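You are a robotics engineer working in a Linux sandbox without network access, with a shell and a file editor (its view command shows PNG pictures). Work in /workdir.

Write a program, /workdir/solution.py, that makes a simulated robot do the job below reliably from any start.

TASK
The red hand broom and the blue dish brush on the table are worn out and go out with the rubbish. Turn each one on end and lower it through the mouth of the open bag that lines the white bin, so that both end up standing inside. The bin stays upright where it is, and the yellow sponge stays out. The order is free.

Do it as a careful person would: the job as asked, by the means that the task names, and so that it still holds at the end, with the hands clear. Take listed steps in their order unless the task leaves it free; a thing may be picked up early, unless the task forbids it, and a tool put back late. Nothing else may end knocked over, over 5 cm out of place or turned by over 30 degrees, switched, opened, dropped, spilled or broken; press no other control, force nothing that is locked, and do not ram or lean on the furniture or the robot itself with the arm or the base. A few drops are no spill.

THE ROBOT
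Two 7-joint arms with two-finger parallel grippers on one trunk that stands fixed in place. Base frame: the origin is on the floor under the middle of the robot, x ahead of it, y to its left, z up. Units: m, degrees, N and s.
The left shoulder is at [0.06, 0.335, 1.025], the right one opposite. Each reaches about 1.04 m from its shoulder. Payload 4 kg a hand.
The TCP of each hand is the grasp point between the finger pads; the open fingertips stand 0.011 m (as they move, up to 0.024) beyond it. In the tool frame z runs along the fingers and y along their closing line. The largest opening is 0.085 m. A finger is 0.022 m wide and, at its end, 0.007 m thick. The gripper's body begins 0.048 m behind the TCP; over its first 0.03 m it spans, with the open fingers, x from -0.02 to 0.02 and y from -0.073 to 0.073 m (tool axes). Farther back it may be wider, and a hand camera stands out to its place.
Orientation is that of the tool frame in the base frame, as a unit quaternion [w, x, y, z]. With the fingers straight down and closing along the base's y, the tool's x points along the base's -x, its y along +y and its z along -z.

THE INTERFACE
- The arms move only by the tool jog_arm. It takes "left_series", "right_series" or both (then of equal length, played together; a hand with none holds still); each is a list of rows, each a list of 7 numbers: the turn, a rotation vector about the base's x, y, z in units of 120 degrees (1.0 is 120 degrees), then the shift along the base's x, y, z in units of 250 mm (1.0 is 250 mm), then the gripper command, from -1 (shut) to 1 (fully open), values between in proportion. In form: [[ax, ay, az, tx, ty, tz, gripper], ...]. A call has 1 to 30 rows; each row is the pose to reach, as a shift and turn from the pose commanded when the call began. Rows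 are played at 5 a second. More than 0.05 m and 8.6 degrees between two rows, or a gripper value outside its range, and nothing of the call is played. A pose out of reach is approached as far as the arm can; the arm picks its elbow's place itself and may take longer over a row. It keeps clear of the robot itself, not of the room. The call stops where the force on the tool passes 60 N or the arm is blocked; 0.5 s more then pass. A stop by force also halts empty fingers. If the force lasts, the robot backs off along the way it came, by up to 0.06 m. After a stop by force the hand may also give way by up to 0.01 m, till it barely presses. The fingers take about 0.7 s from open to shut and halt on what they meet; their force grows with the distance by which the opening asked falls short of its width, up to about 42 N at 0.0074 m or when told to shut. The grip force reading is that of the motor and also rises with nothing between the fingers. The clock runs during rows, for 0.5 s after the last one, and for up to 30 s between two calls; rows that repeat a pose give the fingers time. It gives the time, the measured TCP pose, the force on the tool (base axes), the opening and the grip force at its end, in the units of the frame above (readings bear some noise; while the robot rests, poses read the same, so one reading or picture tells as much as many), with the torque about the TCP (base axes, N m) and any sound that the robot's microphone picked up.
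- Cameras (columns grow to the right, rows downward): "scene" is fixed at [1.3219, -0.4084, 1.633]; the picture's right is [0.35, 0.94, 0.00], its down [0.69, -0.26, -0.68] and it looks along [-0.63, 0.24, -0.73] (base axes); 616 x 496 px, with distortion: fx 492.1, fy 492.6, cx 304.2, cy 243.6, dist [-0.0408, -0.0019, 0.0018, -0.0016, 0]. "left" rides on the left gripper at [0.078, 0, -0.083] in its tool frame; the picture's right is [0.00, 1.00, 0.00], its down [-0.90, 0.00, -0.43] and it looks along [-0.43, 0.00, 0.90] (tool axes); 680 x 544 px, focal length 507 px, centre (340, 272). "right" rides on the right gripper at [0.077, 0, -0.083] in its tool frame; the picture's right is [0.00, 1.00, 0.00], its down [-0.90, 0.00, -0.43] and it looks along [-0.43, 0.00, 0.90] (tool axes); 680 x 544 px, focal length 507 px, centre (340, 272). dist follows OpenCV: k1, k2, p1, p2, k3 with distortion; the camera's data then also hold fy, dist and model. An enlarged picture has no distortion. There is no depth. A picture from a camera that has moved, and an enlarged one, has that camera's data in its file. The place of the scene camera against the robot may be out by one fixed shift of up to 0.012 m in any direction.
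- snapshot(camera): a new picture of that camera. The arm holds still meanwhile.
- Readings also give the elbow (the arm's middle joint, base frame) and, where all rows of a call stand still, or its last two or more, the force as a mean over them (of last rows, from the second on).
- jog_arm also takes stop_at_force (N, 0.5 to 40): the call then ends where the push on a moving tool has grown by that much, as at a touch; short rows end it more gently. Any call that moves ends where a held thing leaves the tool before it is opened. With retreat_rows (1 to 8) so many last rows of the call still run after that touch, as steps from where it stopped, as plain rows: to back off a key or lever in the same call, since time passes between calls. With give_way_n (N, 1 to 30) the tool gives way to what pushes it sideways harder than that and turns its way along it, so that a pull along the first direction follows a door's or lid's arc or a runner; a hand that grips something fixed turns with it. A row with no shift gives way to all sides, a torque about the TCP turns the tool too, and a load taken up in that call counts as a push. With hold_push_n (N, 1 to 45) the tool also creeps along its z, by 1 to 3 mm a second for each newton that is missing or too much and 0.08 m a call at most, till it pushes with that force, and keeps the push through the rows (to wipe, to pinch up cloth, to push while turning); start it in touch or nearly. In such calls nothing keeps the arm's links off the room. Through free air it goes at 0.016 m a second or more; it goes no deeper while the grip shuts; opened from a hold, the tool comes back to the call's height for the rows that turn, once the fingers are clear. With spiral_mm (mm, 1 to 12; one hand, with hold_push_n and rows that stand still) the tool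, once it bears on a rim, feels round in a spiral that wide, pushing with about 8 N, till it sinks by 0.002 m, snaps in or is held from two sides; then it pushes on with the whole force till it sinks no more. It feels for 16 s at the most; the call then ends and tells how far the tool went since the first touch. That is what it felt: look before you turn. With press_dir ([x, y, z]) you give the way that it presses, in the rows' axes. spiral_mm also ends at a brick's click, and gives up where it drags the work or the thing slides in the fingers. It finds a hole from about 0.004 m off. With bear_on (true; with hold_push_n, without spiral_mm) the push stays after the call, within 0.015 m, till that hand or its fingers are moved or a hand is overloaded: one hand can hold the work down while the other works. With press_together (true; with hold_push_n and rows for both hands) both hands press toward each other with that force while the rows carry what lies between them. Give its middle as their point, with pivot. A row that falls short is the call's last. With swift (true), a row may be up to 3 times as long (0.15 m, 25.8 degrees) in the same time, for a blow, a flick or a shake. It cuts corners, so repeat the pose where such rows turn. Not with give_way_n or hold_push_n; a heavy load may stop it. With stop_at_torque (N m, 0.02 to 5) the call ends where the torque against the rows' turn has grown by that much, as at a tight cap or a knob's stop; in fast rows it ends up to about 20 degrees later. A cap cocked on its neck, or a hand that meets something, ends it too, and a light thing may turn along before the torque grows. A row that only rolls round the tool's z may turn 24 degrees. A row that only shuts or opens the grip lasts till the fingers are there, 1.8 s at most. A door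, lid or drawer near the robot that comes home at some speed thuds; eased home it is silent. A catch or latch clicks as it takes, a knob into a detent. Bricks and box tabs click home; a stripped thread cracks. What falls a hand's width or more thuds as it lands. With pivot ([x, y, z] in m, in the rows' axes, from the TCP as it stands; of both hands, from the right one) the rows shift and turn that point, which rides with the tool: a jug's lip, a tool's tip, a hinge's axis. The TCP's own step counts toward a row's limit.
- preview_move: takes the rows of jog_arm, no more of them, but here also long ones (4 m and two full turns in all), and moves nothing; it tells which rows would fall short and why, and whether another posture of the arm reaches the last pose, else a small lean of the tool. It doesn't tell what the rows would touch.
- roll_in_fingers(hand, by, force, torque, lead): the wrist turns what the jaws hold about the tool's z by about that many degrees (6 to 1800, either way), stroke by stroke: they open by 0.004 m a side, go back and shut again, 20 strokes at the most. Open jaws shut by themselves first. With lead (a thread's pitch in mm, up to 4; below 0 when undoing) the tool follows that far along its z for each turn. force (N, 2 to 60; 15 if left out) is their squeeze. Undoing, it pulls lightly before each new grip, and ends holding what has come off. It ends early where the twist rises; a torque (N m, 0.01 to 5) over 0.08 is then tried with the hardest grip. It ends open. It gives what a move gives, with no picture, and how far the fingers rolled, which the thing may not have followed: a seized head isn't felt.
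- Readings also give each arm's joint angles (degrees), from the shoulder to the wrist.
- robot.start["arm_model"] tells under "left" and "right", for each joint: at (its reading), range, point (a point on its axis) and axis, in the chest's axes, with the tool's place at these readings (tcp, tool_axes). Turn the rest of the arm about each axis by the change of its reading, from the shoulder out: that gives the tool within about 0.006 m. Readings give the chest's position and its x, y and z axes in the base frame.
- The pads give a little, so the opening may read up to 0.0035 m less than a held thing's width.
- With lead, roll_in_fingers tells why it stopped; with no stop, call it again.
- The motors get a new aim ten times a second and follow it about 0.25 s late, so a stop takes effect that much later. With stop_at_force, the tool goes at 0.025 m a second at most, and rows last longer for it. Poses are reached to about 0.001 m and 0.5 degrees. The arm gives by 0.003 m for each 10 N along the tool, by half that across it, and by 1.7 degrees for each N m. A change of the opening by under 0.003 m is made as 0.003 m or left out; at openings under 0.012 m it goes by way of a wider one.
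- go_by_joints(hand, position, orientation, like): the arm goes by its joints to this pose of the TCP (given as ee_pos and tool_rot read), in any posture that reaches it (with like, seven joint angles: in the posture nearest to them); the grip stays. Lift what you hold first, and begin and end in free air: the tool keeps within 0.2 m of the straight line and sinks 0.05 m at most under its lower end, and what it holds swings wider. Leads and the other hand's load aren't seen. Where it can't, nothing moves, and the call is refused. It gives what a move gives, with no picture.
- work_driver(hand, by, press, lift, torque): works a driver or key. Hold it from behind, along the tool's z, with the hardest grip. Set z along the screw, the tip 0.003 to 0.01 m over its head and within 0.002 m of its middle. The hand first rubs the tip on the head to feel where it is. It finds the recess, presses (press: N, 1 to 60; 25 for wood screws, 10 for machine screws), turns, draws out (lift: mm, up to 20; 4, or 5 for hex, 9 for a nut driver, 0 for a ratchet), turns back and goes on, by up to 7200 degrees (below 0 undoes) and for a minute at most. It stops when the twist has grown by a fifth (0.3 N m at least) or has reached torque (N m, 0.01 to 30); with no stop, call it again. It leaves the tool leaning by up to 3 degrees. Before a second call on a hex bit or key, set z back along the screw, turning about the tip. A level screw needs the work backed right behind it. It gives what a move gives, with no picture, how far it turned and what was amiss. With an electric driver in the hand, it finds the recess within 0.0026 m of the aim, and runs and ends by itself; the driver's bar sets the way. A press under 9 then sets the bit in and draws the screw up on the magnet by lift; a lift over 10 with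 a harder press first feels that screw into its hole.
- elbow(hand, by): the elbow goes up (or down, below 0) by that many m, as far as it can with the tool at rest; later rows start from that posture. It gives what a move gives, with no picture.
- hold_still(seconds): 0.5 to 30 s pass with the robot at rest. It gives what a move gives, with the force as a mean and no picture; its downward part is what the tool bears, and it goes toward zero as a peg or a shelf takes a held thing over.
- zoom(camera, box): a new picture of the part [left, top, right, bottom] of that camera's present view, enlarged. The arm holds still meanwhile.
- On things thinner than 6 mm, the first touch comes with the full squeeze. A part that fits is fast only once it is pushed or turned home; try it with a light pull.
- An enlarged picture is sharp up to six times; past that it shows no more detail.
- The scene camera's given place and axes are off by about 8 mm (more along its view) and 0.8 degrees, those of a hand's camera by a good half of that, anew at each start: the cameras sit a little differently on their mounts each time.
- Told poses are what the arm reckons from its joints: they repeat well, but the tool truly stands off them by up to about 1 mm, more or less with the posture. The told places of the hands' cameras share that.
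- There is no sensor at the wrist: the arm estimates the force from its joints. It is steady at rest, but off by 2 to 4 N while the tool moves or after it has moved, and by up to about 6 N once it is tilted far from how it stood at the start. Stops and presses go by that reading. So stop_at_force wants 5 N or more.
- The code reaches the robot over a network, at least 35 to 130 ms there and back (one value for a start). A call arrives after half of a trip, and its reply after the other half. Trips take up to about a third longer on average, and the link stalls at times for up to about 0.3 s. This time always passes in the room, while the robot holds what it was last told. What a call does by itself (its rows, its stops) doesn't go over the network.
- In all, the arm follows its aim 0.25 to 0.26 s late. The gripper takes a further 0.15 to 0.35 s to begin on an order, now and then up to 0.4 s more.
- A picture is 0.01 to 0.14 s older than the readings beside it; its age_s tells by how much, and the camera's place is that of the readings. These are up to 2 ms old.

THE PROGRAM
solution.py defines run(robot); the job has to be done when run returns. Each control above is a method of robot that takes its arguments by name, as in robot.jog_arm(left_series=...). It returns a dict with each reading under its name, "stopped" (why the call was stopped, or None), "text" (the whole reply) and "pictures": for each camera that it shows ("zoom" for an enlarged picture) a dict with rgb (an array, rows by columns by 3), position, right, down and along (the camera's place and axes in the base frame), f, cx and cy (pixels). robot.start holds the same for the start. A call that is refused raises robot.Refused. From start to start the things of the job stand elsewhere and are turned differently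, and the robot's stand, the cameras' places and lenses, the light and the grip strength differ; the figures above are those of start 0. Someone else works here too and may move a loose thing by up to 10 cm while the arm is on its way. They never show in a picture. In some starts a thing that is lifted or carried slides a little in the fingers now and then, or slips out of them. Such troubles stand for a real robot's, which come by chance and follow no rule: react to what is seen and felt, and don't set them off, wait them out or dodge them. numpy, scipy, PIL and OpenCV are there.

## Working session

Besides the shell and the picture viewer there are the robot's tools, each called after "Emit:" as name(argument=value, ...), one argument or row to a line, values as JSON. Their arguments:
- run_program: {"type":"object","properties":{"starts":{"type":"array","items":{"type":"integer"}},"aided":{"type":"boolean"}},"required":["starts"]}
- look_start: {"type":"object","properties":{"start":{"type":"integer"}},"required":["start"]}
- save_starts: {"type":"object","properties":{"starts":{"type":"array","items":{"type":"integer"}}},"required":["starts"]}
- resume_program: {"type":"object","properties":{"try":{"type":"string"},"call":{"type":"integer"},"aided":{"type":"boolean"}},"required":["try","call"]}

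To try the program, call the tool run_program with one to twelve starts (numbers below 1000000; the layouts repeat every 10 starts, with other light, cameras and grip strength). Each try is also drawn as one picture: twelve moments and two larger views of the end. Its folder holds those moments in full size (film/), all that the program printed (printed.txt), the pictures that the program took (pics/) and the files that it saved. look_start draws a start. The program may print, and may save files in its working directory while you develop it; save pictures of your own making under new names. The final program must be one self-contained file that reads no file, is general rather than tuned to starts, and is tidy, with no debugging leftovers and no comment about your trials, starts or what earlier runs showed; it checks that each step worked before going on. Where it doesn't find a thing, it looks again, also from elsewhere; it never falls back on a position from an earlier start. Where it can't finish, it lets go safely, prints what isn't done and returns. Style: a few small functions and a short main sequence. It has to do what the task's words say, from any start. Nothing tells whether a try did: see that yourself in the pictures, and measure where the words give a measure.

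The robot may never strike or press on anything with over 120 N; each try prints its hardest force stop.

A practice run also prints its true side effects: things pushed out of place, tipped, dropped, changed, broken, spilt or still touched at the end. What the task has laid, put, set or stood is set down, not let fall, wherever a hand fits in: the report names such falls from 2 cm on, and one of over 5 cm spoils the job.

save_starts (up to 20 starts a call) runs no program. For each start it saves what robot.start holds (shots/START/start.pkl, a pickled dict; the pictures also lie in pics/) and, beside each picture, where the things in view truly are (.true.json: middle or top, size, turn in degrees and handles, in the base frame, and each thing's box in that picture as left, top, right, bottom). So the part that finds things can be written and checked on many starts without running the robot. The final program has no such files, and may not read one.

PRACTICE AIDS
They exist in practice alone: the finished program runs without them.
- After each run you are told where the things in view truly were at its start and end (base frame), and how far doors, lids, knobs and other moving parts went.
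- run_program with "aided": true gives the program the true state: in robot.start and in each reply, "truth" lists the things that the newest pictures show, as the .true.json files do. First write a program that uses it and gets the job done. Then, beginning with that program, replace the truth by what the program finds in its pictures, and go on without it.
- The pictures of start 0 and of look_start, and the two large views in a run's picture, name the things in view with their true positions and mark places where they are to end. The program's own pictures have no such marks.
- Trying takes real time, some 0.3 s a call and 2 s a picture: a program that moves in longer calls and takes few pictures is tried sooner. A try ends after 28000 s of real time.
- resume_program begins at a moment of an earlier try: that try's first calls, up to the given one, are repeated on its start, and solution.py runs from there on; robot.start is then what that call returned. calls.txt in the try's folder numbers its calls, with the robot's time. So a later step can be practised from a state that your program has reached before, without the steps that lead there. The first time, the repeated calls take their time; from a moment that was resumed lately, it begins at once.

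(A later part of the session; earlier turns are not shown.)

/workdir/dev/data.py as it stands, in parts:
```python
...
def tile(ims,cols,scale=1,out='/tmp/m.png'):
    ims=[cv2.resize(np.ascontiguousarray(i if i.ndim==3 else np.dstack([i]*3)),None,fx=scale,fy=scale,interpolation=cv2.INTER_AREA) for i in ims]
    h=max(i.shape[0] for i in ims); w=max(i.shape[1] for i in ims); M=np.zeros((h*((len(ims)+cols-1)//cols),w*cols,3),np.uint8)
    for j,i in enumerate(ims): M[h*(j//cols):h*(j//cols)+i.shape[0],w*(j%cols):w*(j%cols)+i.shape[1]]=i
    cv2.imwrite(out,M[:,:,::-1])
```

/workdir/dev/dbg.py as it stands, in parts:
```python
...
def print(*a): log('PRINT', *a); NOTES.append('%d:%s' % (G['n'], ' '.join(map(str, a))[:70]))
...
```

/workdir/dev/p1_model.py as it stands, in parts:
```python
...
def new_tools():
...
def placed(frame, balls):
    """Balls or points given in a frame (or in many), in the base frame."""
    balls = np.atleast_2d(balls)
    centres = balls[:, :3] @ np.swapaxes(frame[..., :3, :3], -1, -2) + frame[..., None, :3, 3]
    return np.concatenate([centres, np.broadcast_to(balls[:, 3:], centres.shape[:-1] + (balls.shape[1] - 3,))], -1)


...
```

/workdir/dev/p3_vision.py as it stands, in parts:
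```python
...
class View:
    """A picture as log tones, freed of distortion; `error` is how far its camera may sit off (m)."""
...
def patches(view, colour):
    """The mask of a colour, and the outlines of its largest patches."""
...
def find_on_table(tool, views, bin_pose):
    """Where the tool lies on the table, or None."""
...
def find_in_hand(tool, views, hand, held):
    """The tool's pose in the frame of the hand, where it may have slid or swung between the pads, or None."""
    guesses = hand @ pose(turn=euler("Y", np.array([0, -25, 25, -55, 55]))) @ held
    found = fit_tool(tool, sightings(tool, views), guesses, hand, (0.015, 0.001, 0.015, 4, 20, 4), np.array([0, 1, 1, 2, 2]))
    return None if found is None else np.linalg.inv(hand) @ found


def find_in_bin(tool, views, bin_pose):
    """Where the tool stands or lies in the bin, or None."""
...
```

```bash
cd /workdir/runs; for s in 8 9; do echo "=== $s"; cut -c1-230 023_start$s/log.txt | grep -v ' bin [369]' | head -75; done
```

```text
=== 8
[ 15  26.3] 1 table dish brush [ 0.752 -0.201  0.77 ] yaw -164 tilt   0 lean 90 cost 16 cov 1.00 marg 5.3 | err [0 8 0] true yaw -164 tilt 0
[ 15  26.3] 2 table hand broom [0.724 0.392 0.789] yaw  -29 tilt   0 lean 90 cost 7 cov 1.00 marg 13.8 | err [-2  7  0] true yaw -30 tilt 0
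[ 15  26.3] insertion left drop 0.000 cost 0.037 gaps 0.015 0.025 cont 0.945 q [18 58 -6 37 -2 46 13] corner [ 0.904 -0.032] foot [0.829 0.037] z 0.976
[ 15  26.3] insertion right drop 0.000 cost 0.037 gaps 0.015 0.025 cont 0.945 q [23 66 -2 20 -9 56 20] corner [0.891 0.117] foot [0.83  0.037] z 0.976
[ 15  26.3] turning ('right', array([ 0.737, -0.206,  0.781]), array([ 0.698, -0.304,  0.781]))
[ 21  39.6] 3 table dish brush [ 0.756 -0.203  0.77 ] yaw -164 tilt   0 lean 90 cost 18 cov 1.00 marg 4.2 | err [4 6 0] true yaw -164 tilt 0
[ 26  50.0] PRINT the dish brush is not in the hand
[ 31  56.5] 4 table dish brush [ 0.764 -0.14   0.77 ] yaw -167 tilt   0 lean 90 cost 15 cov 1.00 marg 9.2 | err [1 9 0] true yaw -167 tilt 0
[ 31  56.5] 5 table hand broom [0.723 0.391 0.789] yaw  -29 tilt   0 lean 90 cost 7 cov 1.00 marg 13.1 | err [-3  6  0] true yaw -30 tilt 0
[ 31  56.5] insertion left drop 0.000 cost 0.037 gaps 0.015 0.025 cont 0.945 q [18 59 -6 37 -2 46 14] corner [ 0.904 -0.033] foot [0.83  0.037] z 0.976
[ 31  56.5] insertion right drop 0.000 cost 0.037 gaps 0.015 0.024 cont 0.945 q [23 66 -5 20 -5 56 18] corner [0.893 0.117] foot [0.831 0.037] z 0.976
[ 31  56.5] turning ('right', array([ 0.749, -0.144,  0.783]), array([ 0.697, -0.276,  0.783]))
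[ 37  67.8] 6 table dish brush [ 0.765 -0.144  0.77 ] yaw -167 tilt   0 lean 90 cost 17 cov 1.00 marg 5.2 | err [2 5 0] true yaw -167 tilt 0
[ 43  74.4] 7 hand alpha -105 tcp [16.  1. 13.] -> alpha -102 tcp [16.  1. 13.] w [(0.0187, 31.4)] [ 0.766 -0.143  0.771] yaw -166 tilt   3 lean 87 cost 23 cov 1.00 marg 91.0 | err [4 2 1] true yaw -166 tilt 0
[ 47  76.9] 8 hand alpha -102 tcp [16.  1. 13.] -> alpha -102 tcp [15.  1. 12.] w [(0.0187, 30.8)] [ 0.758 -0.153  0.89 ] yaw -166 tilt   4 lean 86 cost 19 cov 0.61 marg 3.0 | err [1 1 2] true yaw -166 tilt 0
[ 58  95.9] 9 table dish brush [ 0.691 -0.29   0.77 ] yaw   64 tilt   0 lean 90 cost 16 cov 1.00 marg 6.4 | err [ 0 -1  0] true yaw 63 tilt 4
[ 58  95.9] insertion left drop 0.000 cost 0.037 gaps 0.015 0.025 cont 0.945 q [18 59 -6 37 -2 46 14] corner [ 0.904 -0.033] foot [0.83  0.037] z 0.976
[ 58  95.9] insertion right drop 0.000 cost 0.037 gaps 0.016 0.024 cont 0.945 q [ 22  66 -10  20   0  55  17] corner [0.893 0.117] foot [0.831 0.037] z 0.976
[ 65 104.8] 10 table dish brush [ 0.69  -0.289  0.77 ] yaw   64 tilt   0 lean 90 cost 11 cov 1.00 marg 11.0 | err [-1  0  0] true yaw 63 tilt 4
[ 71 111.0] 11 hand alpha -48 tcp [-97.   0.   5.] -> alpha -46 tcp [-98.  -0.   8.] w [(0.0248, 30.6)] [ 0.689 -0.289  0.766] yaw   64 tilt   2 lean 88 cost 14 cov 1.00 marg 99.7 | err [-2  0 -4] true yaw 63 tilt 4
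[ 75 113.5] 12 hand alpha -46 tcp [-98.  -0.   8.] -> alpha -47 tcp [-99.  -0.   0.] w [(0.0248, 30.8)] [ 0.678 -0.308  0.884] yaw   66 tilt   1 lean 89 cost 15 cov 0.88 marg 97.5 | err [-3  2  4] true yaw 63 tilt 4
[ 75 113.5] insertion right drop 0.000 cost 0.039 gaps 0.016 0.026 cont 0.945 q [23 66 -2 20 -7 56 16] corner [0.893 0.117] foot [0.83  0.034] z 0.977
[ 77 122.3] stopped: jog_arm stopped in row 7 (right hand): the held thing left the tool; the commanded pose is now the measured one
[ 77 122.3] PRINT the right arm stopped: stopped in row 7 (right hand): the held thing left the tool; the commanded pose is now the measured one
[ 83 128.2] 13 table dish brush [ 0.627 -0.133  0.764] yaw    6 tilt 172 lean 82 cost 30 cov 0.97 marg 4.9 | err [-16   6   2] true yaw 9 tilt 164 !!ERR
[ 83 128.2] 14 table hand broom [0.723 0.391 0.789] yaw  -29 tilt   0 lean 90 cost 7 cov 1.00 marg 13.3 | err [-3  6  0] true yaw -30 tilt 0
[ 83 128.2] insertion left drop 0.000 cost 0.029 gaps 0.015 0.017 cont 0.945 q [20 54 -2 52  0 29  8] corner [ 0.904 -0.033] foot [0.858 0.027] z 0.973
[ 83 128.2] insertion right drop 0.000 cost 0.029 gaps 0.015 0.017 cont 0.945 q [23 59 -7 41  0 36 13] corner [0.893 0.116] foot [0.857 0.051] z 0.973
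[ 91 145.4] 15 table dish brush [ 0.635 -0.136  0.764] yaw    7 tilt 172 lean 82 cost 30 cov 0.97 marg 5.8 | err [-8  3  2] true yaw 9 tilt 164
[ 97 152.3] 16 hand alpha -56 tcp [-95.   0. -25.] -> alpha -55 tcp [-89.   0. -24.] w [(0.0248, 30.9)] [ 0.629 -0.137  0.764] yaw    6 tilt 172 lean 82 cost 35 cov 1.00 marg 79.1 | err [-14   1   2] true yaw 7 tilt 164
[101 154.8] 17 hand alpha -55 tcp [-89.   0. -24.] -> alpha -54 tcp [-83.   0. -21.] w [(0.0248, 30.9)] [ 0.599 -0.141  0.874] yaw    6 tilt 174 lean 84 cost 25 cov 1.00 marg 7.4 | err [-20   0   3] true yaw 7 tilt 165 !!ERR
[101 154.8] insertion right drop 0.001 cost 0.030 gaps 0.015 0.019 cont 0.945 q [23 61 -6 38  1 39 12] corner [0.893 0.116] foot [0.854 0.048] z 0.961
[108 170.7] 18 hand alpha -54 tcp [-83.   0. -21.] -> alpha -49 tcp [-89.   0. -24.] w [(0.0245, 30.5)] [0.779 0.031 1.273] yaw   31 tilt  79 lean 11 cost 22 cov 0.48 marg 83.7 | err [-5 -3 18] true yaw 24 tilt 82 !!ERR
[108 170.7] insertion right drop 0.000 cost 0.026 gaps 0.017 0.016 cont 0.945 q [23 64 -7 27 -1 50 19] corner [0.893 0.116] foot [0.857 0.054] z 0.967
[113 193.6] stopped: jog_arm stopped in row 2 (right hand): the force on the tool changed by as much as was asked; the commanded pose now lies on the row's line, as far along as t
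[116 193.6] 19 hand alpha -49 tcp [-89.   0. -24.] -> alpha -33 tcp [-90.   0. -26.] w [(0.0241, 31.2)] [0.881 0.084 0.899] yaw   17 tilt  83 lean  8 cost 14 cov 0.82 marg 11.5 | err [22 21 27] true yaw -125 tilt 104 !!ERR
[118 200.5] PRINT the dish brush was held up over the bottom
[124 208.5] 20 table dish brush [ 0.671 -0.341  0.77 ] yaw -173 tilt   0 lean 90 cost 31 cov 0.74 marg 0.0 | err [ 165   12 -470] true yaw -168 tilt 93 !!ERR
[124 208.5] 21 table hand broom [0.724 0.392 0.789] yaw  -29 tilt   0 lean 90 cost 6 cov 1.00 marg 14.1 | err [-2  7  0] true yaw -30 tilt 0
[124 208.5] insertion left drop 0.000 cost 0.037 gaps 0.015 0.025 cont 0.945 q [18 59 -7 37 -1 46 14] corner [ 0.904 -0.033] foot [0.83  0.037] z 0.976
[124 208.5] insertion right drop 0.000 cost 0.037 gaps 0.016 0.024 cont 0.945 q [23 66 -5 20 -5 56 19] corner [0.893 0.117] foot [0.831 0.037] z 0.976
[124 208.5] turning ('right', array([ 0.656, -0.342,  0.781]), array([ 0.698, -0.363,  0.781]))
[130 220.9] 22 table dish brush [ 0.705 -0.334  0.77 ] yaw   19 tilt   0 lean 90 cost 8 cov 0.53 marg 0.5 | err [-195 -102  758] true yaw -176 tilt 142 !!ERR
[130 220.9] insertion left drop 0.000 cost 0.037 gaps 0.015 0.025 cont 0.945 q [18 59 -7 37 -1 46 14] corner [ 0.904 -0.033] foot [0.83  0.037] z 0.976
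[130 220.9] insertion right drop 0.000 cost 0.037 gaps 0.015 0.024 cont 0.945 q [23 66 -2 20 -8 56 19] corner [0.893 0.117] foot [0.831 0.037] z 0.976
[136 230.6] 23 table dish brush NONE cover 0.53
[136 230.6] PRINT the dish brush is out of sight
[141 238.3] 24 table dish brush [ 0.723 -0.329  0.764] yaw   37 tilt 172 lean 82 cost 10 cov 0.42 marg 0.7
[141 238.3] 25 table hand broom [0.723 0.391 0.789] yaw  -29 tilt   0 lean 90 cost 7 cov 1.00 marg 13.4 | err [-3  6  0] true yaw -30 tilt 0
[141 238.3] insertion left drop 0.000 cost 0.034 gaps 0.018 0.013 cont 0.945 q [ 13  55 -17  44   5  40  14] corner [ 0.904 -0.033] foot [0.831 0.024] z 1.006
[141 238.3] insertion right drop 0.000 cost 0.034 gaps 0.018 0.013 cont 0.945 q [ 20  61 -12  29  -5  48  22] corner [0.893 0.117] foot [0.829 0.049] z 1.006
[148 251.5] 26 table hand broom [0.722 0.39  0.789] yaw  -29 tilt   0 lean 90 cost 6 cov 1.00 marg 13.2 | err [-4  5  0] true yaw -30 tilt 0
[154 257.8] 27 hand alpha -54 tcp [-106.   -0.   20.] -> alpha -52 tcp [-105.   -0.   20.] w [(0.0216, 30.7)] [0.72  0.391 0.785] yaw  -29 tilt   3 lean 88 cost 6 cov 1.00 marg 14.4 | err [-6  5 -4] true yaw -30 tilt 0
[158 260.5] 28 hand alpha -52 tcp [-105.   -0.   20.] -> alpha -54 tcp [-102.   -0.   18.] w [(0.0216, 31.0)] [0.701 0.403 0.905] yaw  -29 tilt   0 lean 90 cost 6 cov 1.00 marg 15.5 | err [-8  5  4] true yaw -29 tilt 1
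[158 260.5] insertion left drop 0.000 cost 0.035 gaps 0.017 0.013 cont 0.945 q [ 15  54 -11  45  -1  38  15] corner [ 0.904 -0.033] foot [0.83  0.024] z 1.002
[165 274.1] 29 hand alpha -54 tcp [-102.   -0.   18.] -> alpha -51 tcp [-106.   -0.   22.] w [(0.0216, 30.5)] [0.781 0.032 1.29 ] yaw  -24 tilt 101 lean 12 cost 4 cov 1.00 marg 11.6 | err [ 4 -4  8] true yaw -19 tilt 99
[165 274.1] insertion left drop 0.000 cost 0.034 gaps 0.020 0.013 cont 0.945 q [ 15  55 -12  41   0  43  16] corner [ 0.904 -0.033] foot [0.832 0.023] z 1.006
[170 295.8] stopped: jog_arm stopped in row 2 (left hand): the force on the tool changed by as much as was asked; the commanded pose now lies on the row's line, as far along as th
[172 295.8] release at [0.851 0.008 1.014] F [-2.1, -2.4, 0.2] {'hand': ([0.852, 0.009, 0.894], 142.0, 80, [[0.844, 0.013, 0.982]])}
[175 297.5] released {'hand': ([0.85, 0.012, 0.894], 145.0, 82, [[0.84, 0.019, 0.981]])}
[183 310.5] 30 inbin hand broom [0.838 0.008 0.897] yaw   54 tilt  83 lean  8 cost 4 cov 0.76 marg 2.4 | err [-12  -4   3] true yaw 145 tilt 82
[185 315.3] END {'hand brush': ([0.85, 0.012, 0.894], 82, [[0.84, 0.019, 0.981]]), 'dish brush': ([0.9, -0.232, 0.012], 142, [[0.965, -0.224, 0.011]])} cpu 46
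=== 9
[ 14  24.5] 1 table dish brush [ 0.633 -0.41   0.77 ] yaw   31 tilt   0 lean 90 cost 2 cov 1.00 marg 11.3 | err [-1 -2  0] true yaw 31 tilt 0
[ 14  24.5] 2 table hand broom [0.777 0.191 0.789] yaw  116 tilt   0 lean 90 cost 3 cov 1.00 marg 18.0 | err [7 5 0] true yaw 116 tilt 0
[ 14  24.5] insertion left drop 0.000 cost 0.037 gaps 0.015 0.025 cont 0.945 q [30 48 -5 59  0 34  8] corner [ 0.767 -0.164] foot [ 0.703 -0.085] z 0.976
[ 14  24.5] insertion right drop 0.000 cost 0.037 gaps 0.015 0.025 cont 0.945 q [ 12  38 -12  79   0  25  14] corner [ 0.776 -0.014] foot [ 0.703 -0.085] z 0.976
[ 21  38.8] 3 table dish brush [ 0.627 -0.412  0.77 ] yaw   31 tilt   0 lean 90 cost 1 cov 1.00 marg 8.9 | err [-7 -4  0] true yaw 31 tilt 0
[ 27  45.2] 4 hand alpha -48 tcp [-97.   0.   5.] -> alpha -46 tcp [-90.  -0.   2.] w [(0.0246, 32.9)] [ 0.621 -0.416  0.771] yaw   32 tilt   2 lean 88 cost 24 cov 1.00 marg 2.3 | err [-13  -8   1] true yaw 31 tilt 0
[ 28  47.0] stopped: jog_arm stopped in row 5 (right hand): the held thing left the tool; the commanded pose is now the measured one
[ 28  47.0] PRINT the right arm stopped: stopped in row 5 (right hand): the held thing left the tool; the commanded pose is now the measured one
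[ 34  55.4] 5 table dish brush [ 0.616 -0.409  0.77 ] yaw   36 tilt   0 lean 90 cost 1 cov 1.00 marg 4.7 | err [-8 -5  0] true yaw 36 tilt 4
[ 34  55.4] 6 table hand broom [0.777 0.191 0.789] yaw  116 tilt   0 lean 90 cost 3 cov 1.00 marg 18.0 | err [7 5 0] true yaw 116 tilt 0
[ 34  55.4] insertion left drop 0.000 cost 0.037 gaps 0.015 0.025 cont 0.945 q [30 48 -5 59  1 34  8] corner [ 0.767 -0.164] foot [ 0.703 -0.085] z 0.976
[ 34  55.4] insertion right drop 0.000 cost 0.037 gaps 0.015 0.025 cont 0.945 q [ 12  38 -11  79   0  25  14] corner [ 0.776 -0.015] foot [ 0.703 -0.085] z 0.976
[ 42  70.5] 7 table dish brush [ 0.616 -0.41   0.77 ] yaw   36 tilt   0 lean 90 cost 1 cov 1.00 marg 10.3 | err [-8 -6  0] true yaw 36 tilt 4
[ 48  76.8] 8 hand alpha -48 tcp [-97.  -0.   5.] -> alpha -46 tcp [-91.   0.   1.] w [(0.0246, 33.1)] [ 0.61  -0.413  0.771] yaw   37 tilt   2 lean 88 cost 14 cov 1.00 marg 10.5 | err [-13  -9   1] true yaw 36 tilt 4
[ 49  78.5] stopped: jog_arm stopped in row 4 (right hand): the held thing left the tool; the commanded pose is now the measured one
[ 49  78.5] PRINT the right arm stopped: stopped in row 4 (right hand): the held thing left the tool; the commanded pose is now the measured one
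[ 55  87.5] 9 table dish brush [ 0.613 -0.412  0.77 ] yaw   36 tilt   0 lean 90 cost 1 cov 1.00 marg 4.7 | err [-8 -5  0] true yaw 36 tilt 0
[ 55  87.5] 10 table hand broom [0.777 0.191 0.789] yaw  116 tilt   0 lean 90 cost 4 cov 1.00 marg 17.9 | err [7 5 0] true yaw 116 tilt 0
[ 55  87.5] insertion left drop 0.000 cost 0.037 gaps 0.015 0.025 cont 0.945 q [30 48 -5 59  0 34  8] corner [ 0.767 -0.164] foot [ 0.703 -0.085] z 0.976
[ 55  87.5] insertion right drop 0.000 cost 0.037 gaps 0.015 0.025 cont 0.945 q [ 12  38 -12  79   1  25  14] corner [ 0.776 -0.015] foot [ 0.703 -0.085] z 0.976
[ 63 104.4] 11 table dish brush [ 0.613 -0.414  0.77 ] yaw   36 tilt   0 lean 90 cost 1 cov 1.00 marg 10.0 | err [-8 -7  0] true yaw 36 tilt 0
[ 69 111.0] 12 hand alpha -48 tcp [-97.  -0.   5.] -> alpha -46 tcp [-91.   0.   1.] w [(0.0246, 32.5)] [ 0.608 -0.416  0.771] yaw   36 tilt   2 lean 88 cost 14 cov 1.00 marg 10.1 | err [-13  -9   1] true yaw 35 tilt 0
[ 73 113.6] 13 hand alpha -46 tcp [-91.   0.   1.] -> alpha -42 tcp [-88.   0.   0.] w [(0.0246, 32.8)] [ 0.586 -0.433  0.877] yaw   36 tilt   6 lean 84 cost 9 cov 1.00 marg 9.1 | err [-16 -12   3] true yaw 35 tilt 4 !!ERR
[ 73 113.6] insertion right drop 0.000 cost 0.038 gaps 0.016 0.030 cont 0.945 q [  9  42 -16  71   0  37  20] corner [ 0.776 -0.015] foot [ 0.699 -0.085] z 0.966
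[ 74 117.6] stopped: jog_arm stopped in row 8 (right hand): the held thing left the tool; the commanded pose is now the measured one
[ 74 117.6] PRINT the right arm stopped: stopped in row 8 (right hand): the held thing left the tool; the commanded pose is now the measured one
[ 80 126.3] 14 table dish brush [ 0.691 -0.395  0.77 ] yaw   36 tilt   0 lean 90 cost 4 cov 1.00 marg 12.2 | err [-2 -3  0] true yaw 36 tilt 4
[ 80 126.3] 15 table hand broom [0.778 0.191 0.789] yaw  116 tilt   0 lean 90 cost 3 cov 1.00 marg 18.1 | err [8 5 0] true yaw 116 tilt 0
[ 80 126.3] insertion left drop 0.000 cost 0.037 gaps 0.015 0.025 cont 0.945 q [31 48 -4 59 -1 34  9] corner [ 0.767 -0.164] foot [ 0.703 -0.085] z 0.976
[ 80 126.3] insertion right drop 0.000 cost 0.037 gaps 0.015 0.025 cont 0.945 q [ 12  38 -12  79   2  25  13] corner [ 0.776 -0.015] foot [ 0.703 -0.085] z 0.976
[ 87 140.7] 16 table dish brush [ 0.685 -0.399  0.77 ] yaw   36 tilt   0 lean 90 cost 2 cov 1.00 marg 9.8 | err [-8 -7  0] true yaw 36 tilt 4
[ 93 147.6] 17 hand alpha -48 tcp [-97.  -0.   5.] -> alpha -46 tcp [-91.  -0.   1.] w [(0.0246, 32.5)] [ 0.68  -0.402  0.771] yaw   36 tilt   2 lean 88 cost 12 cov 1.00 marg 6.4 | err [-12 -10   1] true yaw 36 tilt 4
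[ 97 150.1] 18 hand alpha -46 tcp [-91.  -0.   1.] -> alpha -45 tcp [-86.   0.  -1.] w [(0.0246, 32.6)] [ 0.657 -0.42   0.882] yaw   36 tilt   3 lean 87 cost 12 cov 1.00 marg 101.8 | err [-16 -13   3] true yaw 36 tilt 4 !!ERR
[ 97 150.1] insertion right drop 0.000 cost 0.039 gaps 0.015 0.029 cont 0.945 q [ 13  40 -12  77   1  29  14] corner [ 0.776 -0.015] foot [ 0.699 -0.087] z 0.964
[103 162.8] 19 hand alpha -45 tcp [-86.   0.  -1.] -> alpha -46 tcp [-90.   0.  -2.] w [(0.0242, 32.9)] [ 0.642 -0.087  1.265] yaw   18 tilt 102 lean 12 cost 8 cov 0.57 marg 18.0 | err [-5 -1 24] true yaw 16 tilt 99 !!ERR
[103 162.8] insertion right drop 0.000 cost 0.039 gaps 0.015 0.030 cont 0.945 q [ 13  39 -11  78   1  27  13] corner [ 0.776 -0.015] foot [ 0.698 -0.088] z 0.967
[108 183.0] stopped: jog_arm stopped in row 2 (right hand): the force on the tool changed by as much as was asked; the commanded pose now lies on the row's line, as far along as t
[111 183.0] 20 hand alpha -46 tcp [-90.   0.  -2.] -> alpha -21 tcp [-81.   0.  -2.] w [(0.0238, 33.3)] [ 0.746 -0.054  0.923] yaw   23 tilt 107 lean 17 cost 6 cov 0.42 marg 6.8 | err [36 25 44] true yaw -138 tilt 78 !!ERR
[113 190.3] PRINT the dish brush was held up over the bottom
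[118 194.6] 21 table dish brush [ 0.638 -0.334  0.77 ] yaw   18 tilt   0 lean 90 cost 33 cov 0.98 marg 0.9 | err [ 143   21 -462] true yaw 21 tilt 94 !!ERR
[118 194.6] 22 table hand broom [0.778 0.191 0.789] yaw  116 tilt   0 lean 90 cost 4 cov 1.00 marg 18.6 | err [8 5 0] true yaw 116 tilt 0
[118 194.6] insertion left drop 0.000 cost 0.037 gaps 0.015 0.025 cont 0.945 q [30 48 -5 59  1 34  8] corner [ 0.767 -0.164] foot [ 0.703 -0.085] z 0.976
[118 194.6] insertion right drop 0.000 cost 0.037 gaps 0.015 0.025 cont 0.945 q [ 12  38 -12  79   1  25  14] corner [ 0.776 -0.014] foot [ 0.703 -0.085] z 0.976
[124 207.8] 23 table dish brush NONE cover 1.00 truth [0.27, -0.54, 0.013]
[124 207.8] PRINT the dish brush is out of sight
[129 215.9] 24 table dish brush NONE cover 1.00 truth [0.27, -0.54, 0.013]
[129 215.9] 25 table hand broom [0.778 0.191 0.789] yaw  116 tilt   0 lean 90 cost 3 cov 1.00 marg 17.8 | err [8 5 0] true yaw 116 tilt 0
[129 215.9] insertion left drop 0.000 cost 0.034 gaps 0.018 0.013 cont 0.945 q [27 44 -9 64  0 28 10] corner [ 0.767 -0.164] foot [ 0.702 -0.098] z 1.006
[129 215.9] insertion right drop 0.000 cost 0.034 gaps 0.018 0.013 cont 0.945 q [  7  36 -19  83   1  20  15] corner [ 0.777 -0.015] foot [ 0.704 -0.072] z 1.006
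[129 215.9] turning ('left', array([0.797, 0.152, 0.815]), array([0.629, 0.249, 0.815]))
[135 228.0] 26 table hand broom [0.772 0.186 0.789] yaw  116 tilt   0 lean 90 cost 3 cov 0.99 marg 18.5 | err [2 0 0] true yaw 116 tilt 0
[141 234.3] 27 hand alpha -120 tcp [-44.  -0.  26.] -> alpha -116 tcp [-44.  -0.  27.] w [(0.0218, 32.7)] [0.772 0.184 0.783] yaw  116 tilt   4 lean 86 cost 2 cov 0.41 marg 2.3 | err [ 1 -2 -6] true yaw 116 tilt 0
[145 236.8] 28 hand alpha -116 tcp [-44.  -0.  27.] -> alpha -117 tcp [-43.  -0.  27.] w [(0.0218, 32.7)] [0.765 0.2   0.901] yaw  116 tilt   3 lean 87 cost 4 cov 0.52 marg 1.3 | err [ 1 -2 -5] true yaw 116 tilt 0
[148 245.8] stopped: jog_arm stopped in row 6 (left hand): the held thing left the tool; the commanded pose is now the measured one
[148 245.8] PRINT the left arm stopped: stopped in row 6 (left hand): the held thing left the tool; the commanded pose is now the measured one
[153 252.3] 29 table dish brush NONE cover 0.52 truth [0.27, -0.54, 0.013]
[153 252.3] 30 table hand broom [0.647 0.242 0.768] yaw   34 tilt  90 lean 90 cost 4 cov 1.00 marg 5.3 | err [13  5  0] true yaw 34 tilt 90
[153 252.3] insertion left drop 0.000 cost 0.035 gaps 0.015 0.014 cont 0.945 q [ 52  54  29  46   8  55 -60] corner [ 0.776 -0.014] foot [ 0.719 -0.086] z 1.005
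[153 252.3] insertion right drop 0.000 cost 0.035 gaps 0.015 0.014 cont 0.945 q [33 35 14 80  4 26 -9] corner [ 0.776 -0.014] foot [ 0.719 -0.086] z 1.005
[159 264.2] 31 table hand broom [0.633 0.233 0.768] yaw   34 tilt  90 lean 90 cost 5 cov 0.90 marg 2.2 | err [-1 -4  0] true yaw 34 tilt 90
[165 270.6] 32 hand alpha -48 tcp [-106.   -7.   27.] -> alpha -49 tcp [-104.   -5.   27.] w [(0.0218, 32.6)] [0.631 0.236 0.773] yaw   35 tilt  90 lean 89 cost 8 cov 0.95 marg 105.8 | err [-1 -6  5] true yaw 37 tilt 90
[169 273.2] 33 hand alpha -49 tcp [-104.   -5.   27.] -> alpha -48 tcp [-105.   -6.   27.] w [(0.0218, 32.7)] [0.61  0.226 0.879] yaw   37 tilt  90 lean 89 cost 9 cov 0.98 marg 104.2 | err [-2 -3  0] true yaw 37 tilt 90
[169 273.2] insertion left drop 0.000 cost 0.035 gaps 0.015 0.014 cont 0.945 q [ 52  55  31  44   6  57 -56] corner [ 0.776 -0.014] foot [ 0.718 -0.086] z 1.003
[172 281.7] stopped: jog_arm stopped in row 3 (left hand): the held thing left the tool; the commanded pose is now the measured one
[172 281.7] PRINT the left arm stopped: stopped in row 3 (left hand): the held thing left the tool; the commanded pose is now the measured one
[177 285.8] 34 table dish brush NONE cover 0.98 truth [0.27, -0.54, 0.013]
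[177 285.8] 35 table hand broom [0.816 0.185 0.768] yaw  125 tilt  90 lean 90 cost 5 cov 1.00 marg 6.1 | err [8 8 0] true yaw 126 tilt 90
[177 285.8] insertion left drop 0.000 cost 0.035 gaps 0.015 0.014 cont 0.945 q [ 53  54  33  46   4  55 -58] corner [ 0.776 -0.015] foot [ 0.719 -0.086] z 1.005
[177 285.8] insertion right drop 0.000 cost 0.035 gaps 0.015 0.014 cont 0.945 q [36 36 18 80 -1 26 -6] corner [ 0.776 -0.015] foot [ 0.72  -0.086] z 1.005
[177 285.8] turning None
[177 285.8] turning None
[177 285.8] PRINT no hand can take the hand broom where it lies
[180 285.8] 36 table dish brush NONE cover 1.00 truth [0.27, -0.54, 0.013]
[180 285.8] 37 table hand broom [0.818 0.185 0.768] yaw  125 tilt  90 lean 90 cost 6 cov 1.00 marg 5.6 | err [10  8  0] true yaw 126 tilt 90
[180 285.8] insertion left drop 0.000 cost 0.035 gaps 0.015 0.014 cont 0.945 q [ 53  54  32  46   4  55 -58] corner [ 0.776 -0.015] foot [ 0.719 -0.086] z 1.005
```

```bash
cd /workdir/runs; cat 023_start0/printed.txt | tail -5 | cut -c1-600; sed -n 70,80p 023_start0/calls.txt | cut -c1-400; ls 023_start0 023_start0/film | head -80
```

```text
76:the right arm stopped: stopped in row 10 (right hand): the held thing  | 117:the hand broom was not found | 158:the hand broom was not found | 176:no hand can take the hand broom where it lies | 220:the hand broom was not found | 261:the hand broom was not found | 302:the hand broom was not found | 343:the hand broom was not found
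70 123.4 s snapshot
71 123.5 s snapshot
72 125.9 s jog_arm
73 126.0 s snapshot
74 126.1 s snapshot
75 126.2 s snapshot
76 130.4 s jog_arm
77 133.8 s jog_arm
78 136.7 s jog_arm
79 136.8 s snapshot
80 136.9 s snapshot
023_start0:
calls.txt
film
film.png
fit_01_table.pkl
fit_02_table.pkl
fit_03_table.pkl
fit_04_hand.pkl
fit_05_hand.pkl
fit_06_hand.pkl
fit_07_bin.pkl
fit_08_table.pkl
fit_09_table.pkl
fit_10_hand.pkl
fit_11_hand.pkl
fit_12_table.pkl
fit_13_bin.pkl
fit_14_bin.pkl
fit_15_table.pkl
fit_16_bin.pkl
fit_17_bin.pkl
fit_18_table.pkl
fit_19_bin.pkl
fit_20_bin.pkl
fit_21_table.pkl
fit_22_bin.pkl
fit_23_bin.pkl
fit_24_table.pkl
fit_25_bin.pkl
fit_26_bin.pkl
fit_27_table.pkl
fit_28_bin.pkl
fit_29_bin.pkl
fit_30_table.pkl
fit_31_bin.pkl
fit_32_bin.pkl
fit_33_table.pkl
fit_34_table.pkl
fit_35_bin.pkl
fit_36_bin.pkl
fit_37_table.pkl
fit_38_bin.pkl
fit_39_bin.pkl
fit_40_table.pkl
fit_41_bin.pkl
fit_42_bin.pkl
fit_43_table.pkl
fit_44_bin.pkl
fit_45_bin.pkl
fit_46_table.pkl
fit_47_bin.pkl
fit_48_bin.pkl
fit_49_table.pkl
fit_50_bin.pkl
fit_51_bin.pkl
fit_52_table.pkl
fit_53_bin.pkl
fit_54_bin.pkl
fit_55_table.pkl
fit_56_bin.pkl
fit_57_bin.pkl
fit_58_table.pkl
fit_59_bin.pkl
fit_60_bin.pkl
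fit_61_table.pkl
fit_62_bin.pkl
fit_63_bin.pkl
fit_64_table.pkl
fit_65_bin.pkl
fit_66_bin.pkl
fit_67_table.pkl
fit_68_bin.pkl
fit_69_bin.pkl
log.txt
pics
printed.txt
solution.py

023_start0/film:
00_0s.png
```

View /workdir/runs/023_start0/film.png

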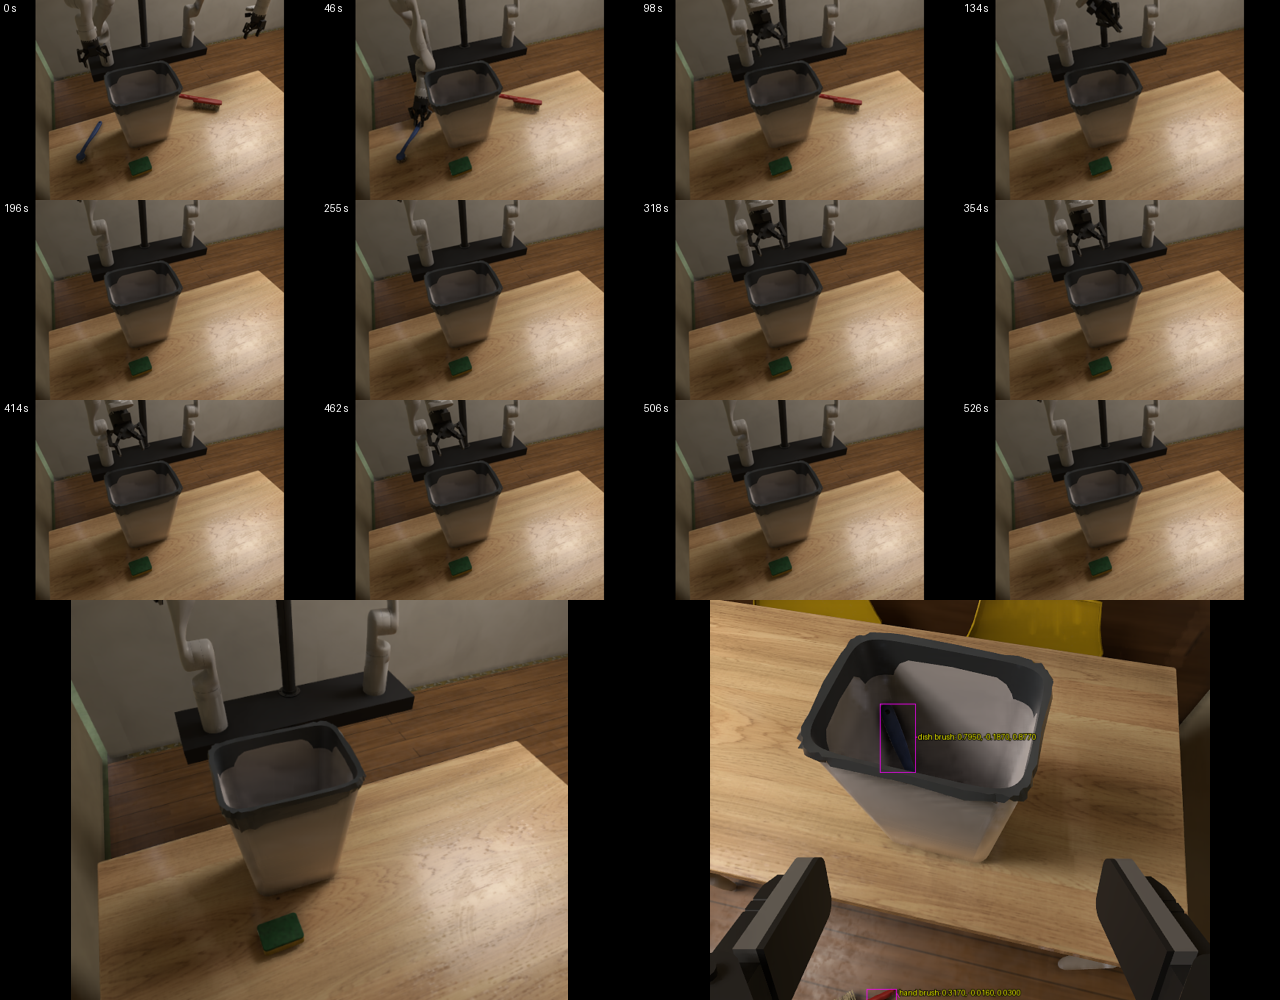

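```bash
cd /workdir/runs; ls -d */ | tr '\n' ' '; echo; grep -l "left the tool\|held thing" */printed.txt */log.txt 2>/dev/null; grep -h "held thing" */log.txt | grep stopped: | cut -c1-100; head -c 1500 023_start9/calls.txt | tail -c 600
```

```text
002_start3/ 003_start3/ 004_start3/ 005_start3/ 005_start7/ 006_start3/ 006_start7/ 007_start3/ 008_start7/ 009_start3/ 010_start7/ 011_start7/ 012_start7/ 013_start7/ 014_start11/ 014_start3/ 015_start3/ 016_start11/ 016_start21/ 016_start31/ 016_start41/ 017_start21/ 017_start41/ 018_start21/ 018_start31/ 019_start0/ 019_start1/ 019_start10/ 019_start12/ 019_start2/ 019_start3/ 019_start4/ 019_start5/ 019_start6/ 019_start7/ 019_start8/ 019_start9/ 020_start11/ 020_start13/ 020_start14/ 020_start15/ 020_start16/ 020_start17/ 020_start18/ 020_start19/ 020_start20/ 020_start22/ 020_start24/ 020_start25/ 021_start17/ 022_start1/ 022_start3/ 023_start0/ 023_start1/ 023_start13/ 023_start2/ 023_start4/ 023_start5/ 023_start6/ 023_start7/ 023_start8/ 023_start9/ 
023_start0/printed.txt
023_start8/printed.txt
023_start9/printed.txt
023_start0/log.txt
023_start8/log.txt
023_start9/log.txt
[ 76 130.4] stopped: jog_arm stopped in row 10 (right hand): the held thing left the tool; the comma
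[ 76 130.4] PRINT the right arm stopped: stopped in row 10 (right hand): the held thing left the too
[ 77 122.3] stopped: jog_arm stopped in row 7 (right hand): the held thing left the tool; the comman
[ 77 122.3] PRINT the right arm stopped: stopped in row 7 (right hand): the held thing left the tool
[ 28  47.0] stopped: jog_arm stopped in row 5 (right hand): the held thing left the tool; the comman
[ 28  47.0] PRINT the right arm stopped: stopped in row 5 (right hand): the held thing left the tool
[ 49  78.5] stopped: jog_arm stopped in row 4 (right hand): the held thing left the tool; the comman
[ 49  78.5] PRINT the right arm stopped: stopped in row 4 (right hand): the held thing left the tool
[ 74 117.6] stopped: jog_arm stopped in row 8 (right hand): the held thing left the tool; the comman
[ 74 117.6] PRINT the right arm stopped: stopped in row 8 (right hand): the held thing left the tool
[148 245.8] stopped: jog_arm stopped in row 6 (left hand): the held thing left the tool; the command
[148 245.8] PRINT the left arm stopped: stopped in row 6 (left hand): the held thing left the tool; 
[172 281.7] stopped: jog_arm stopped in row 3 (left hand): the held thing left the tool; the command
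[172 281.7] PRINT the left arm stopped: stopped in row 3 (left hand): the held thing left the tool; 
apshot
49 78.5 s jog_arm
50 82.3 s jog_arm
51 85.3 s jog_arm
52 87.5 s go_by_joints
53 87.6 s snapshot
54 87.7 s snapshot
55 87.8 s snapshot
56 92.9 s jog_arm
57 97.0 s jog_arm
58 98.5 s go_by_joints
59 102.2 s jog_arm
60 104.4 s go_by_joints
61 104.5 s snapshot
62 104.6 s snapshot
63 104.7 s snapshot
64 106.4 s jog_arm
65 109.0 s jog_arm
66 111.0 s jog_arm
67 111.1 s snapshot
68 111.2 s snapshot
69 111.3 s snapshot
70 113.6 s jog_arm
71 113.7 s snapshot
72 113.8 s snapshot
73 113.9 s snapshot
74 117.6 s jog_arm
75 121.2 s jog_arm
76 124.2 s jog_arm
77 126.3 s go_by_joints
78 126.3 s snapshot
```

```bash
cd /workdir/dev; cat data.py t_tool.py v_mask.py mont.py
```

```text
import pickle,glob,numpy as np,cv2
np.set_printoptions(precision=3,suppress=True,linewidth=170)
LAY={0:((.75,-.261,88),(.679,.07,58),(.70,-.542,-34)),1:((.825,0,90),(.715,.399,18),(.772,-.419,-2)),2:((.812,.079,-5),(.67,.431,-107),(.75,-.147,178)),3:((.715,.143,180),(.741,.443,-30),(.731,-.364,-5)),4:((.655,-.001,115),(.686,.455,116),(.702,-.308,-14)),5:((.732,-.069,173),(.757,.546,-88),(.67,-.459,100)),6:((.775,0,90),(.669,.596,-116),(.735,-.418,-38)),7:((.825,0,90),(.886,.31,-93),(.801,-.3,-87)),8:((.793,.034,3),(.726,.385,-30),(.752,-.209,-164)),9:((.663,-.079,176),(.77,.186,116),(.634,-.408,31))}
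LOOK={int(p.split('start')[1].split('/')[0]):p for p in glob.glob('/workdir/runs/0*_start*/look.pkl')}
def look(s):
    d=pickle.load(open(LOOK[s],'rb')); return d['start'],[v['pictures'][c] for v,c in zip(d['views'],('left','right','scene'))]
def tile(ims,cols,scale=1,out='/tmp/m.png'):
    ims=[cv2.resize(np.ascontiguousarray(i if i.ndim==3 else np.dstack([i]*3)),None,fx=scale,fy=scale,interpolation=cv2.INTER_AREA) for i in ims]
    h=max(i.shape[0] for i in ims); w=max(i.shape[1] for i in ims); M=np.zeros((h*((len(ims)+cols-1)//cols),w*cols,3),np.uint8)
    for j,i in enumerate(ims): M[h*(j//cols):h*(j//cols)+i.shape[0],w*(j%cols):w*(j%cols)+i.shape[1]]=i
    cv2.imwrite(out,M[:,:,::-1])
from data import *
import time,sys
DEBUG={}
for f in ('p1_model','p2_plan','p3_vision'): exec(open(f+'.py').read())
E=[]
def desc(P): return np.r_[P[:3,3],np.degrees(np.arctan2(P[1,0],P[0,0])),np.degrees(np.arccos(P[2,2]))]
if __name__=='__main__':
  for s in sorted(LOOK):
    st,v=look(s); V=[View(p,e) for p,e in zip(v,(.005,.005,.011))]; line='%2d'%s
    for tool,(x,y,yaw),z in zip(new_tools(),LAY[s%10][:0:-1],(.77,.789)):
        t=time.time(); P=find_on_table(tool,V)
        if P is None: line+=' NONE'; continue
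        d=desc(P); e=np.r_[1000*(d[:3]-[x,y,z]),(d[3]-yaw+180)%360-180,d[4]]; E.append(e)
        sc=DEBUG['score']; other=[c for c,F in zip(sc,DEBUG['frames']) if apart(F,P)[1]>30]
        line+=' | %s cost %4.1f cov %.2f margin %4.1f t%.1f'%(np.array2string(e,formatter={'float':lambda a:'%5.1f'%a}),DEBUG['cost'][DEBUG['best']],DEBUG['cover'],min(other)-sc.min(),time.time()-t)
    print(line)
  E=np.array(E); print(E.mean(0),E.std(0),np.abs(E).max(0))
from t_tool import *
ims=[]; k=int(sys.argv[1])
for s in map(int,sys.argv[2:]):
    st,v=look(s); tool=new_tools()[k]; x,y,yaw=LAY[s%10][2-k]
    for p in v:
        V=View(p,.005); mask,lines=patches(V,tool.colour); d=V.matrix@(np.array([x,y,.78])-V.position); u,w=(d[:2]/d[2]).astype(int)
        if not(0<u<700 and 0<w<540): continue
        im=np.uint8(255*(np.clip(np.exp(V.tones)-3,0,255)/255)**.5); im=cv2.resize(im,None,fx=2,fy=2)
        for l in lines: im[2*l[:,1],2*l[:,0]]=(0,255,0)
        im=np.pad(im,((220,220),(220,220),(0,0)))[2*w:2*w+440,2*u:2*u+440].copy(); cv2.putText(im,str(s),(5,20),0,.7,(255,0,0),2); ims.append(im)
tile(ims,4)
import sys
from PIL import Image
out,cols,scale=sys.argv[1],int(sys.argv[2]),float(sys.argv[3]); ims=[Image.open(f).convert('RGB') for f in sys.argv[4:]]
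w=int(max(i.width for i in ims)*scale); h=int(max(i.height for i in ims)*scale)
M=Image.new('RGB',(w*cols,h*((len(ims)+cols-1)//cols)))
for j,i in enumerate(ims): M.paste(i.resize((int(i.width*scale),int(i.height*scale)),Image.LANCZOS),(w*(j%cols),h*(j//cols)))
M.save(out)
```

```bash
cd /workdir/dev; cat > fits.py <<'EOF'
from data import *
import time,sys
DEBUG={}
for f in ('p1_model','p2_plan','p3_vision'): exec(open('/workdir/dev/'+f+'.py').read())
def load(path):
    kind,name,raws,args,truth=pickle.load(open(path,'rb'))
    tool=[t for t in new_tools() if t.name==name][0]
    return kind,tool,[View(*r) for r in raws],args,truth
def fit(kind,tool,views,args):
    if kind=='table': return find_on_table(tool,views,*args)
    if kind=='bin': return find_in_bin(tool,views,*args)
    H=find_in_hand(tool,views,*args); return None if H is None else args[0]@H
def overlay(view,tool,P,truth=None,half=170,zoom=1.5):
    im=np.uint8(255*(np.clip(np.exp(view.tones)-3,0,255)/255)**.6); im=cv2.resize(im,None,fx=zoom,fy=zoom)
    for l in patches(view,tool.colour)[1]:
        l=(l*zoom).astype(int); im[l[:,1],l[:,0]]=(0,255,0)
    def pr(p):
        d=(np.atleast_2d(p)[:,:3]-view.position)@view.matrix.T; return d[:,:2]/d[:,2:]*zoom,d[:,2]
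    c=None
    if P is not None:
        B=placed(P,tool.plastic); uv,z=pr(B); m=np.zeros(im.shape[:2],np.uint8)
        for (u,v),zz,r in zip(uv,z,B[:,3]):
            if zz>.01 and abs(u)<5000 and abs(v)<5000: cv2.circle(m,(int(u*8),int(v*8)),int(8*zoom*507*r/zz),1,-1,8,3)
        for l in cv2.findContours(m,cv2.RETR_EXTERNAL,cv2.CHAIN_APPROX_NONE)[0]: im[l[:,0,1],l[:,0,0]]=(255,255,0)
        c=pr(P[:3,3])[0][0]
    if truth:
        c=pr(truth['centre'])[0][0]
        if abs(c).max()<5000: cv2.drawMarker(im,tuple(int(x) for x in c),(255,0,255),0,12)
    h=int(half*zoom)
    if c is None: c=np.array(im.shape[1::-1])/2
    u,w=np.clip(c,0,np.array(im.shape[1::-1])-1).astype(int)
    return np.pad(im,((h,h),(h,h),(0,0)))[w:w+2*h,u:u+2*h].copy()
if __name__=='__main__':
    ims=[]
    for p in sys.argv[1:]:
        p=glob.glob('/workdir/runs/'+p+'*')[0]
        kind,tool,views,args,truth=load(p); P=fit(kind,tool,views,args)
        print(p,None if P is None else P[:3,3],truth and truth['centre'],DEBUG['p'][DEBUG['best']], [v.raw[2] if hasattr(v,'raw') else 0 for v in views])
        ims+=[overlay(v,tool,P,truth) for v in views[:3]]
    tile(ims,3)
EOF
python3 fits.py 023_start6/fit_03 023_start6/fit_04 023_start6/fit_05
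```

```text
/workdir/runs/023_start6/fit_03_table.pkl [ 0.724 -0.41   0.77 ] [0.735, -0.418, 0.77] [ 0.015  0.128  0.096 -0.023 -0.047  0.067 -0.004  0.106 -0.212  0.528  0.298 -0.299] [0, 0, 0]
/workdir/runs/023_start6/fit_04_hand.pkl [ 0.718 -0.407  0.771] [0.735, -0.417, 0.77] [ 0.129 -0.093 -0.529  0.109  0.113  0.151  0.186  0.112 -0.044  0.364  0.384 -0.158] [0, 0, 0]
/workdir/runs/023_start6/fit_05_hand.pkl [ 0.695 -0.389  0.881] [0.717, -0.403, 0.88] [ 0.291 -0.081 -0.24  -0.065  0.005 -0.04   0.175  0.059  0.008  0.198  0.635 -0.139] [0, 0, 0]
```

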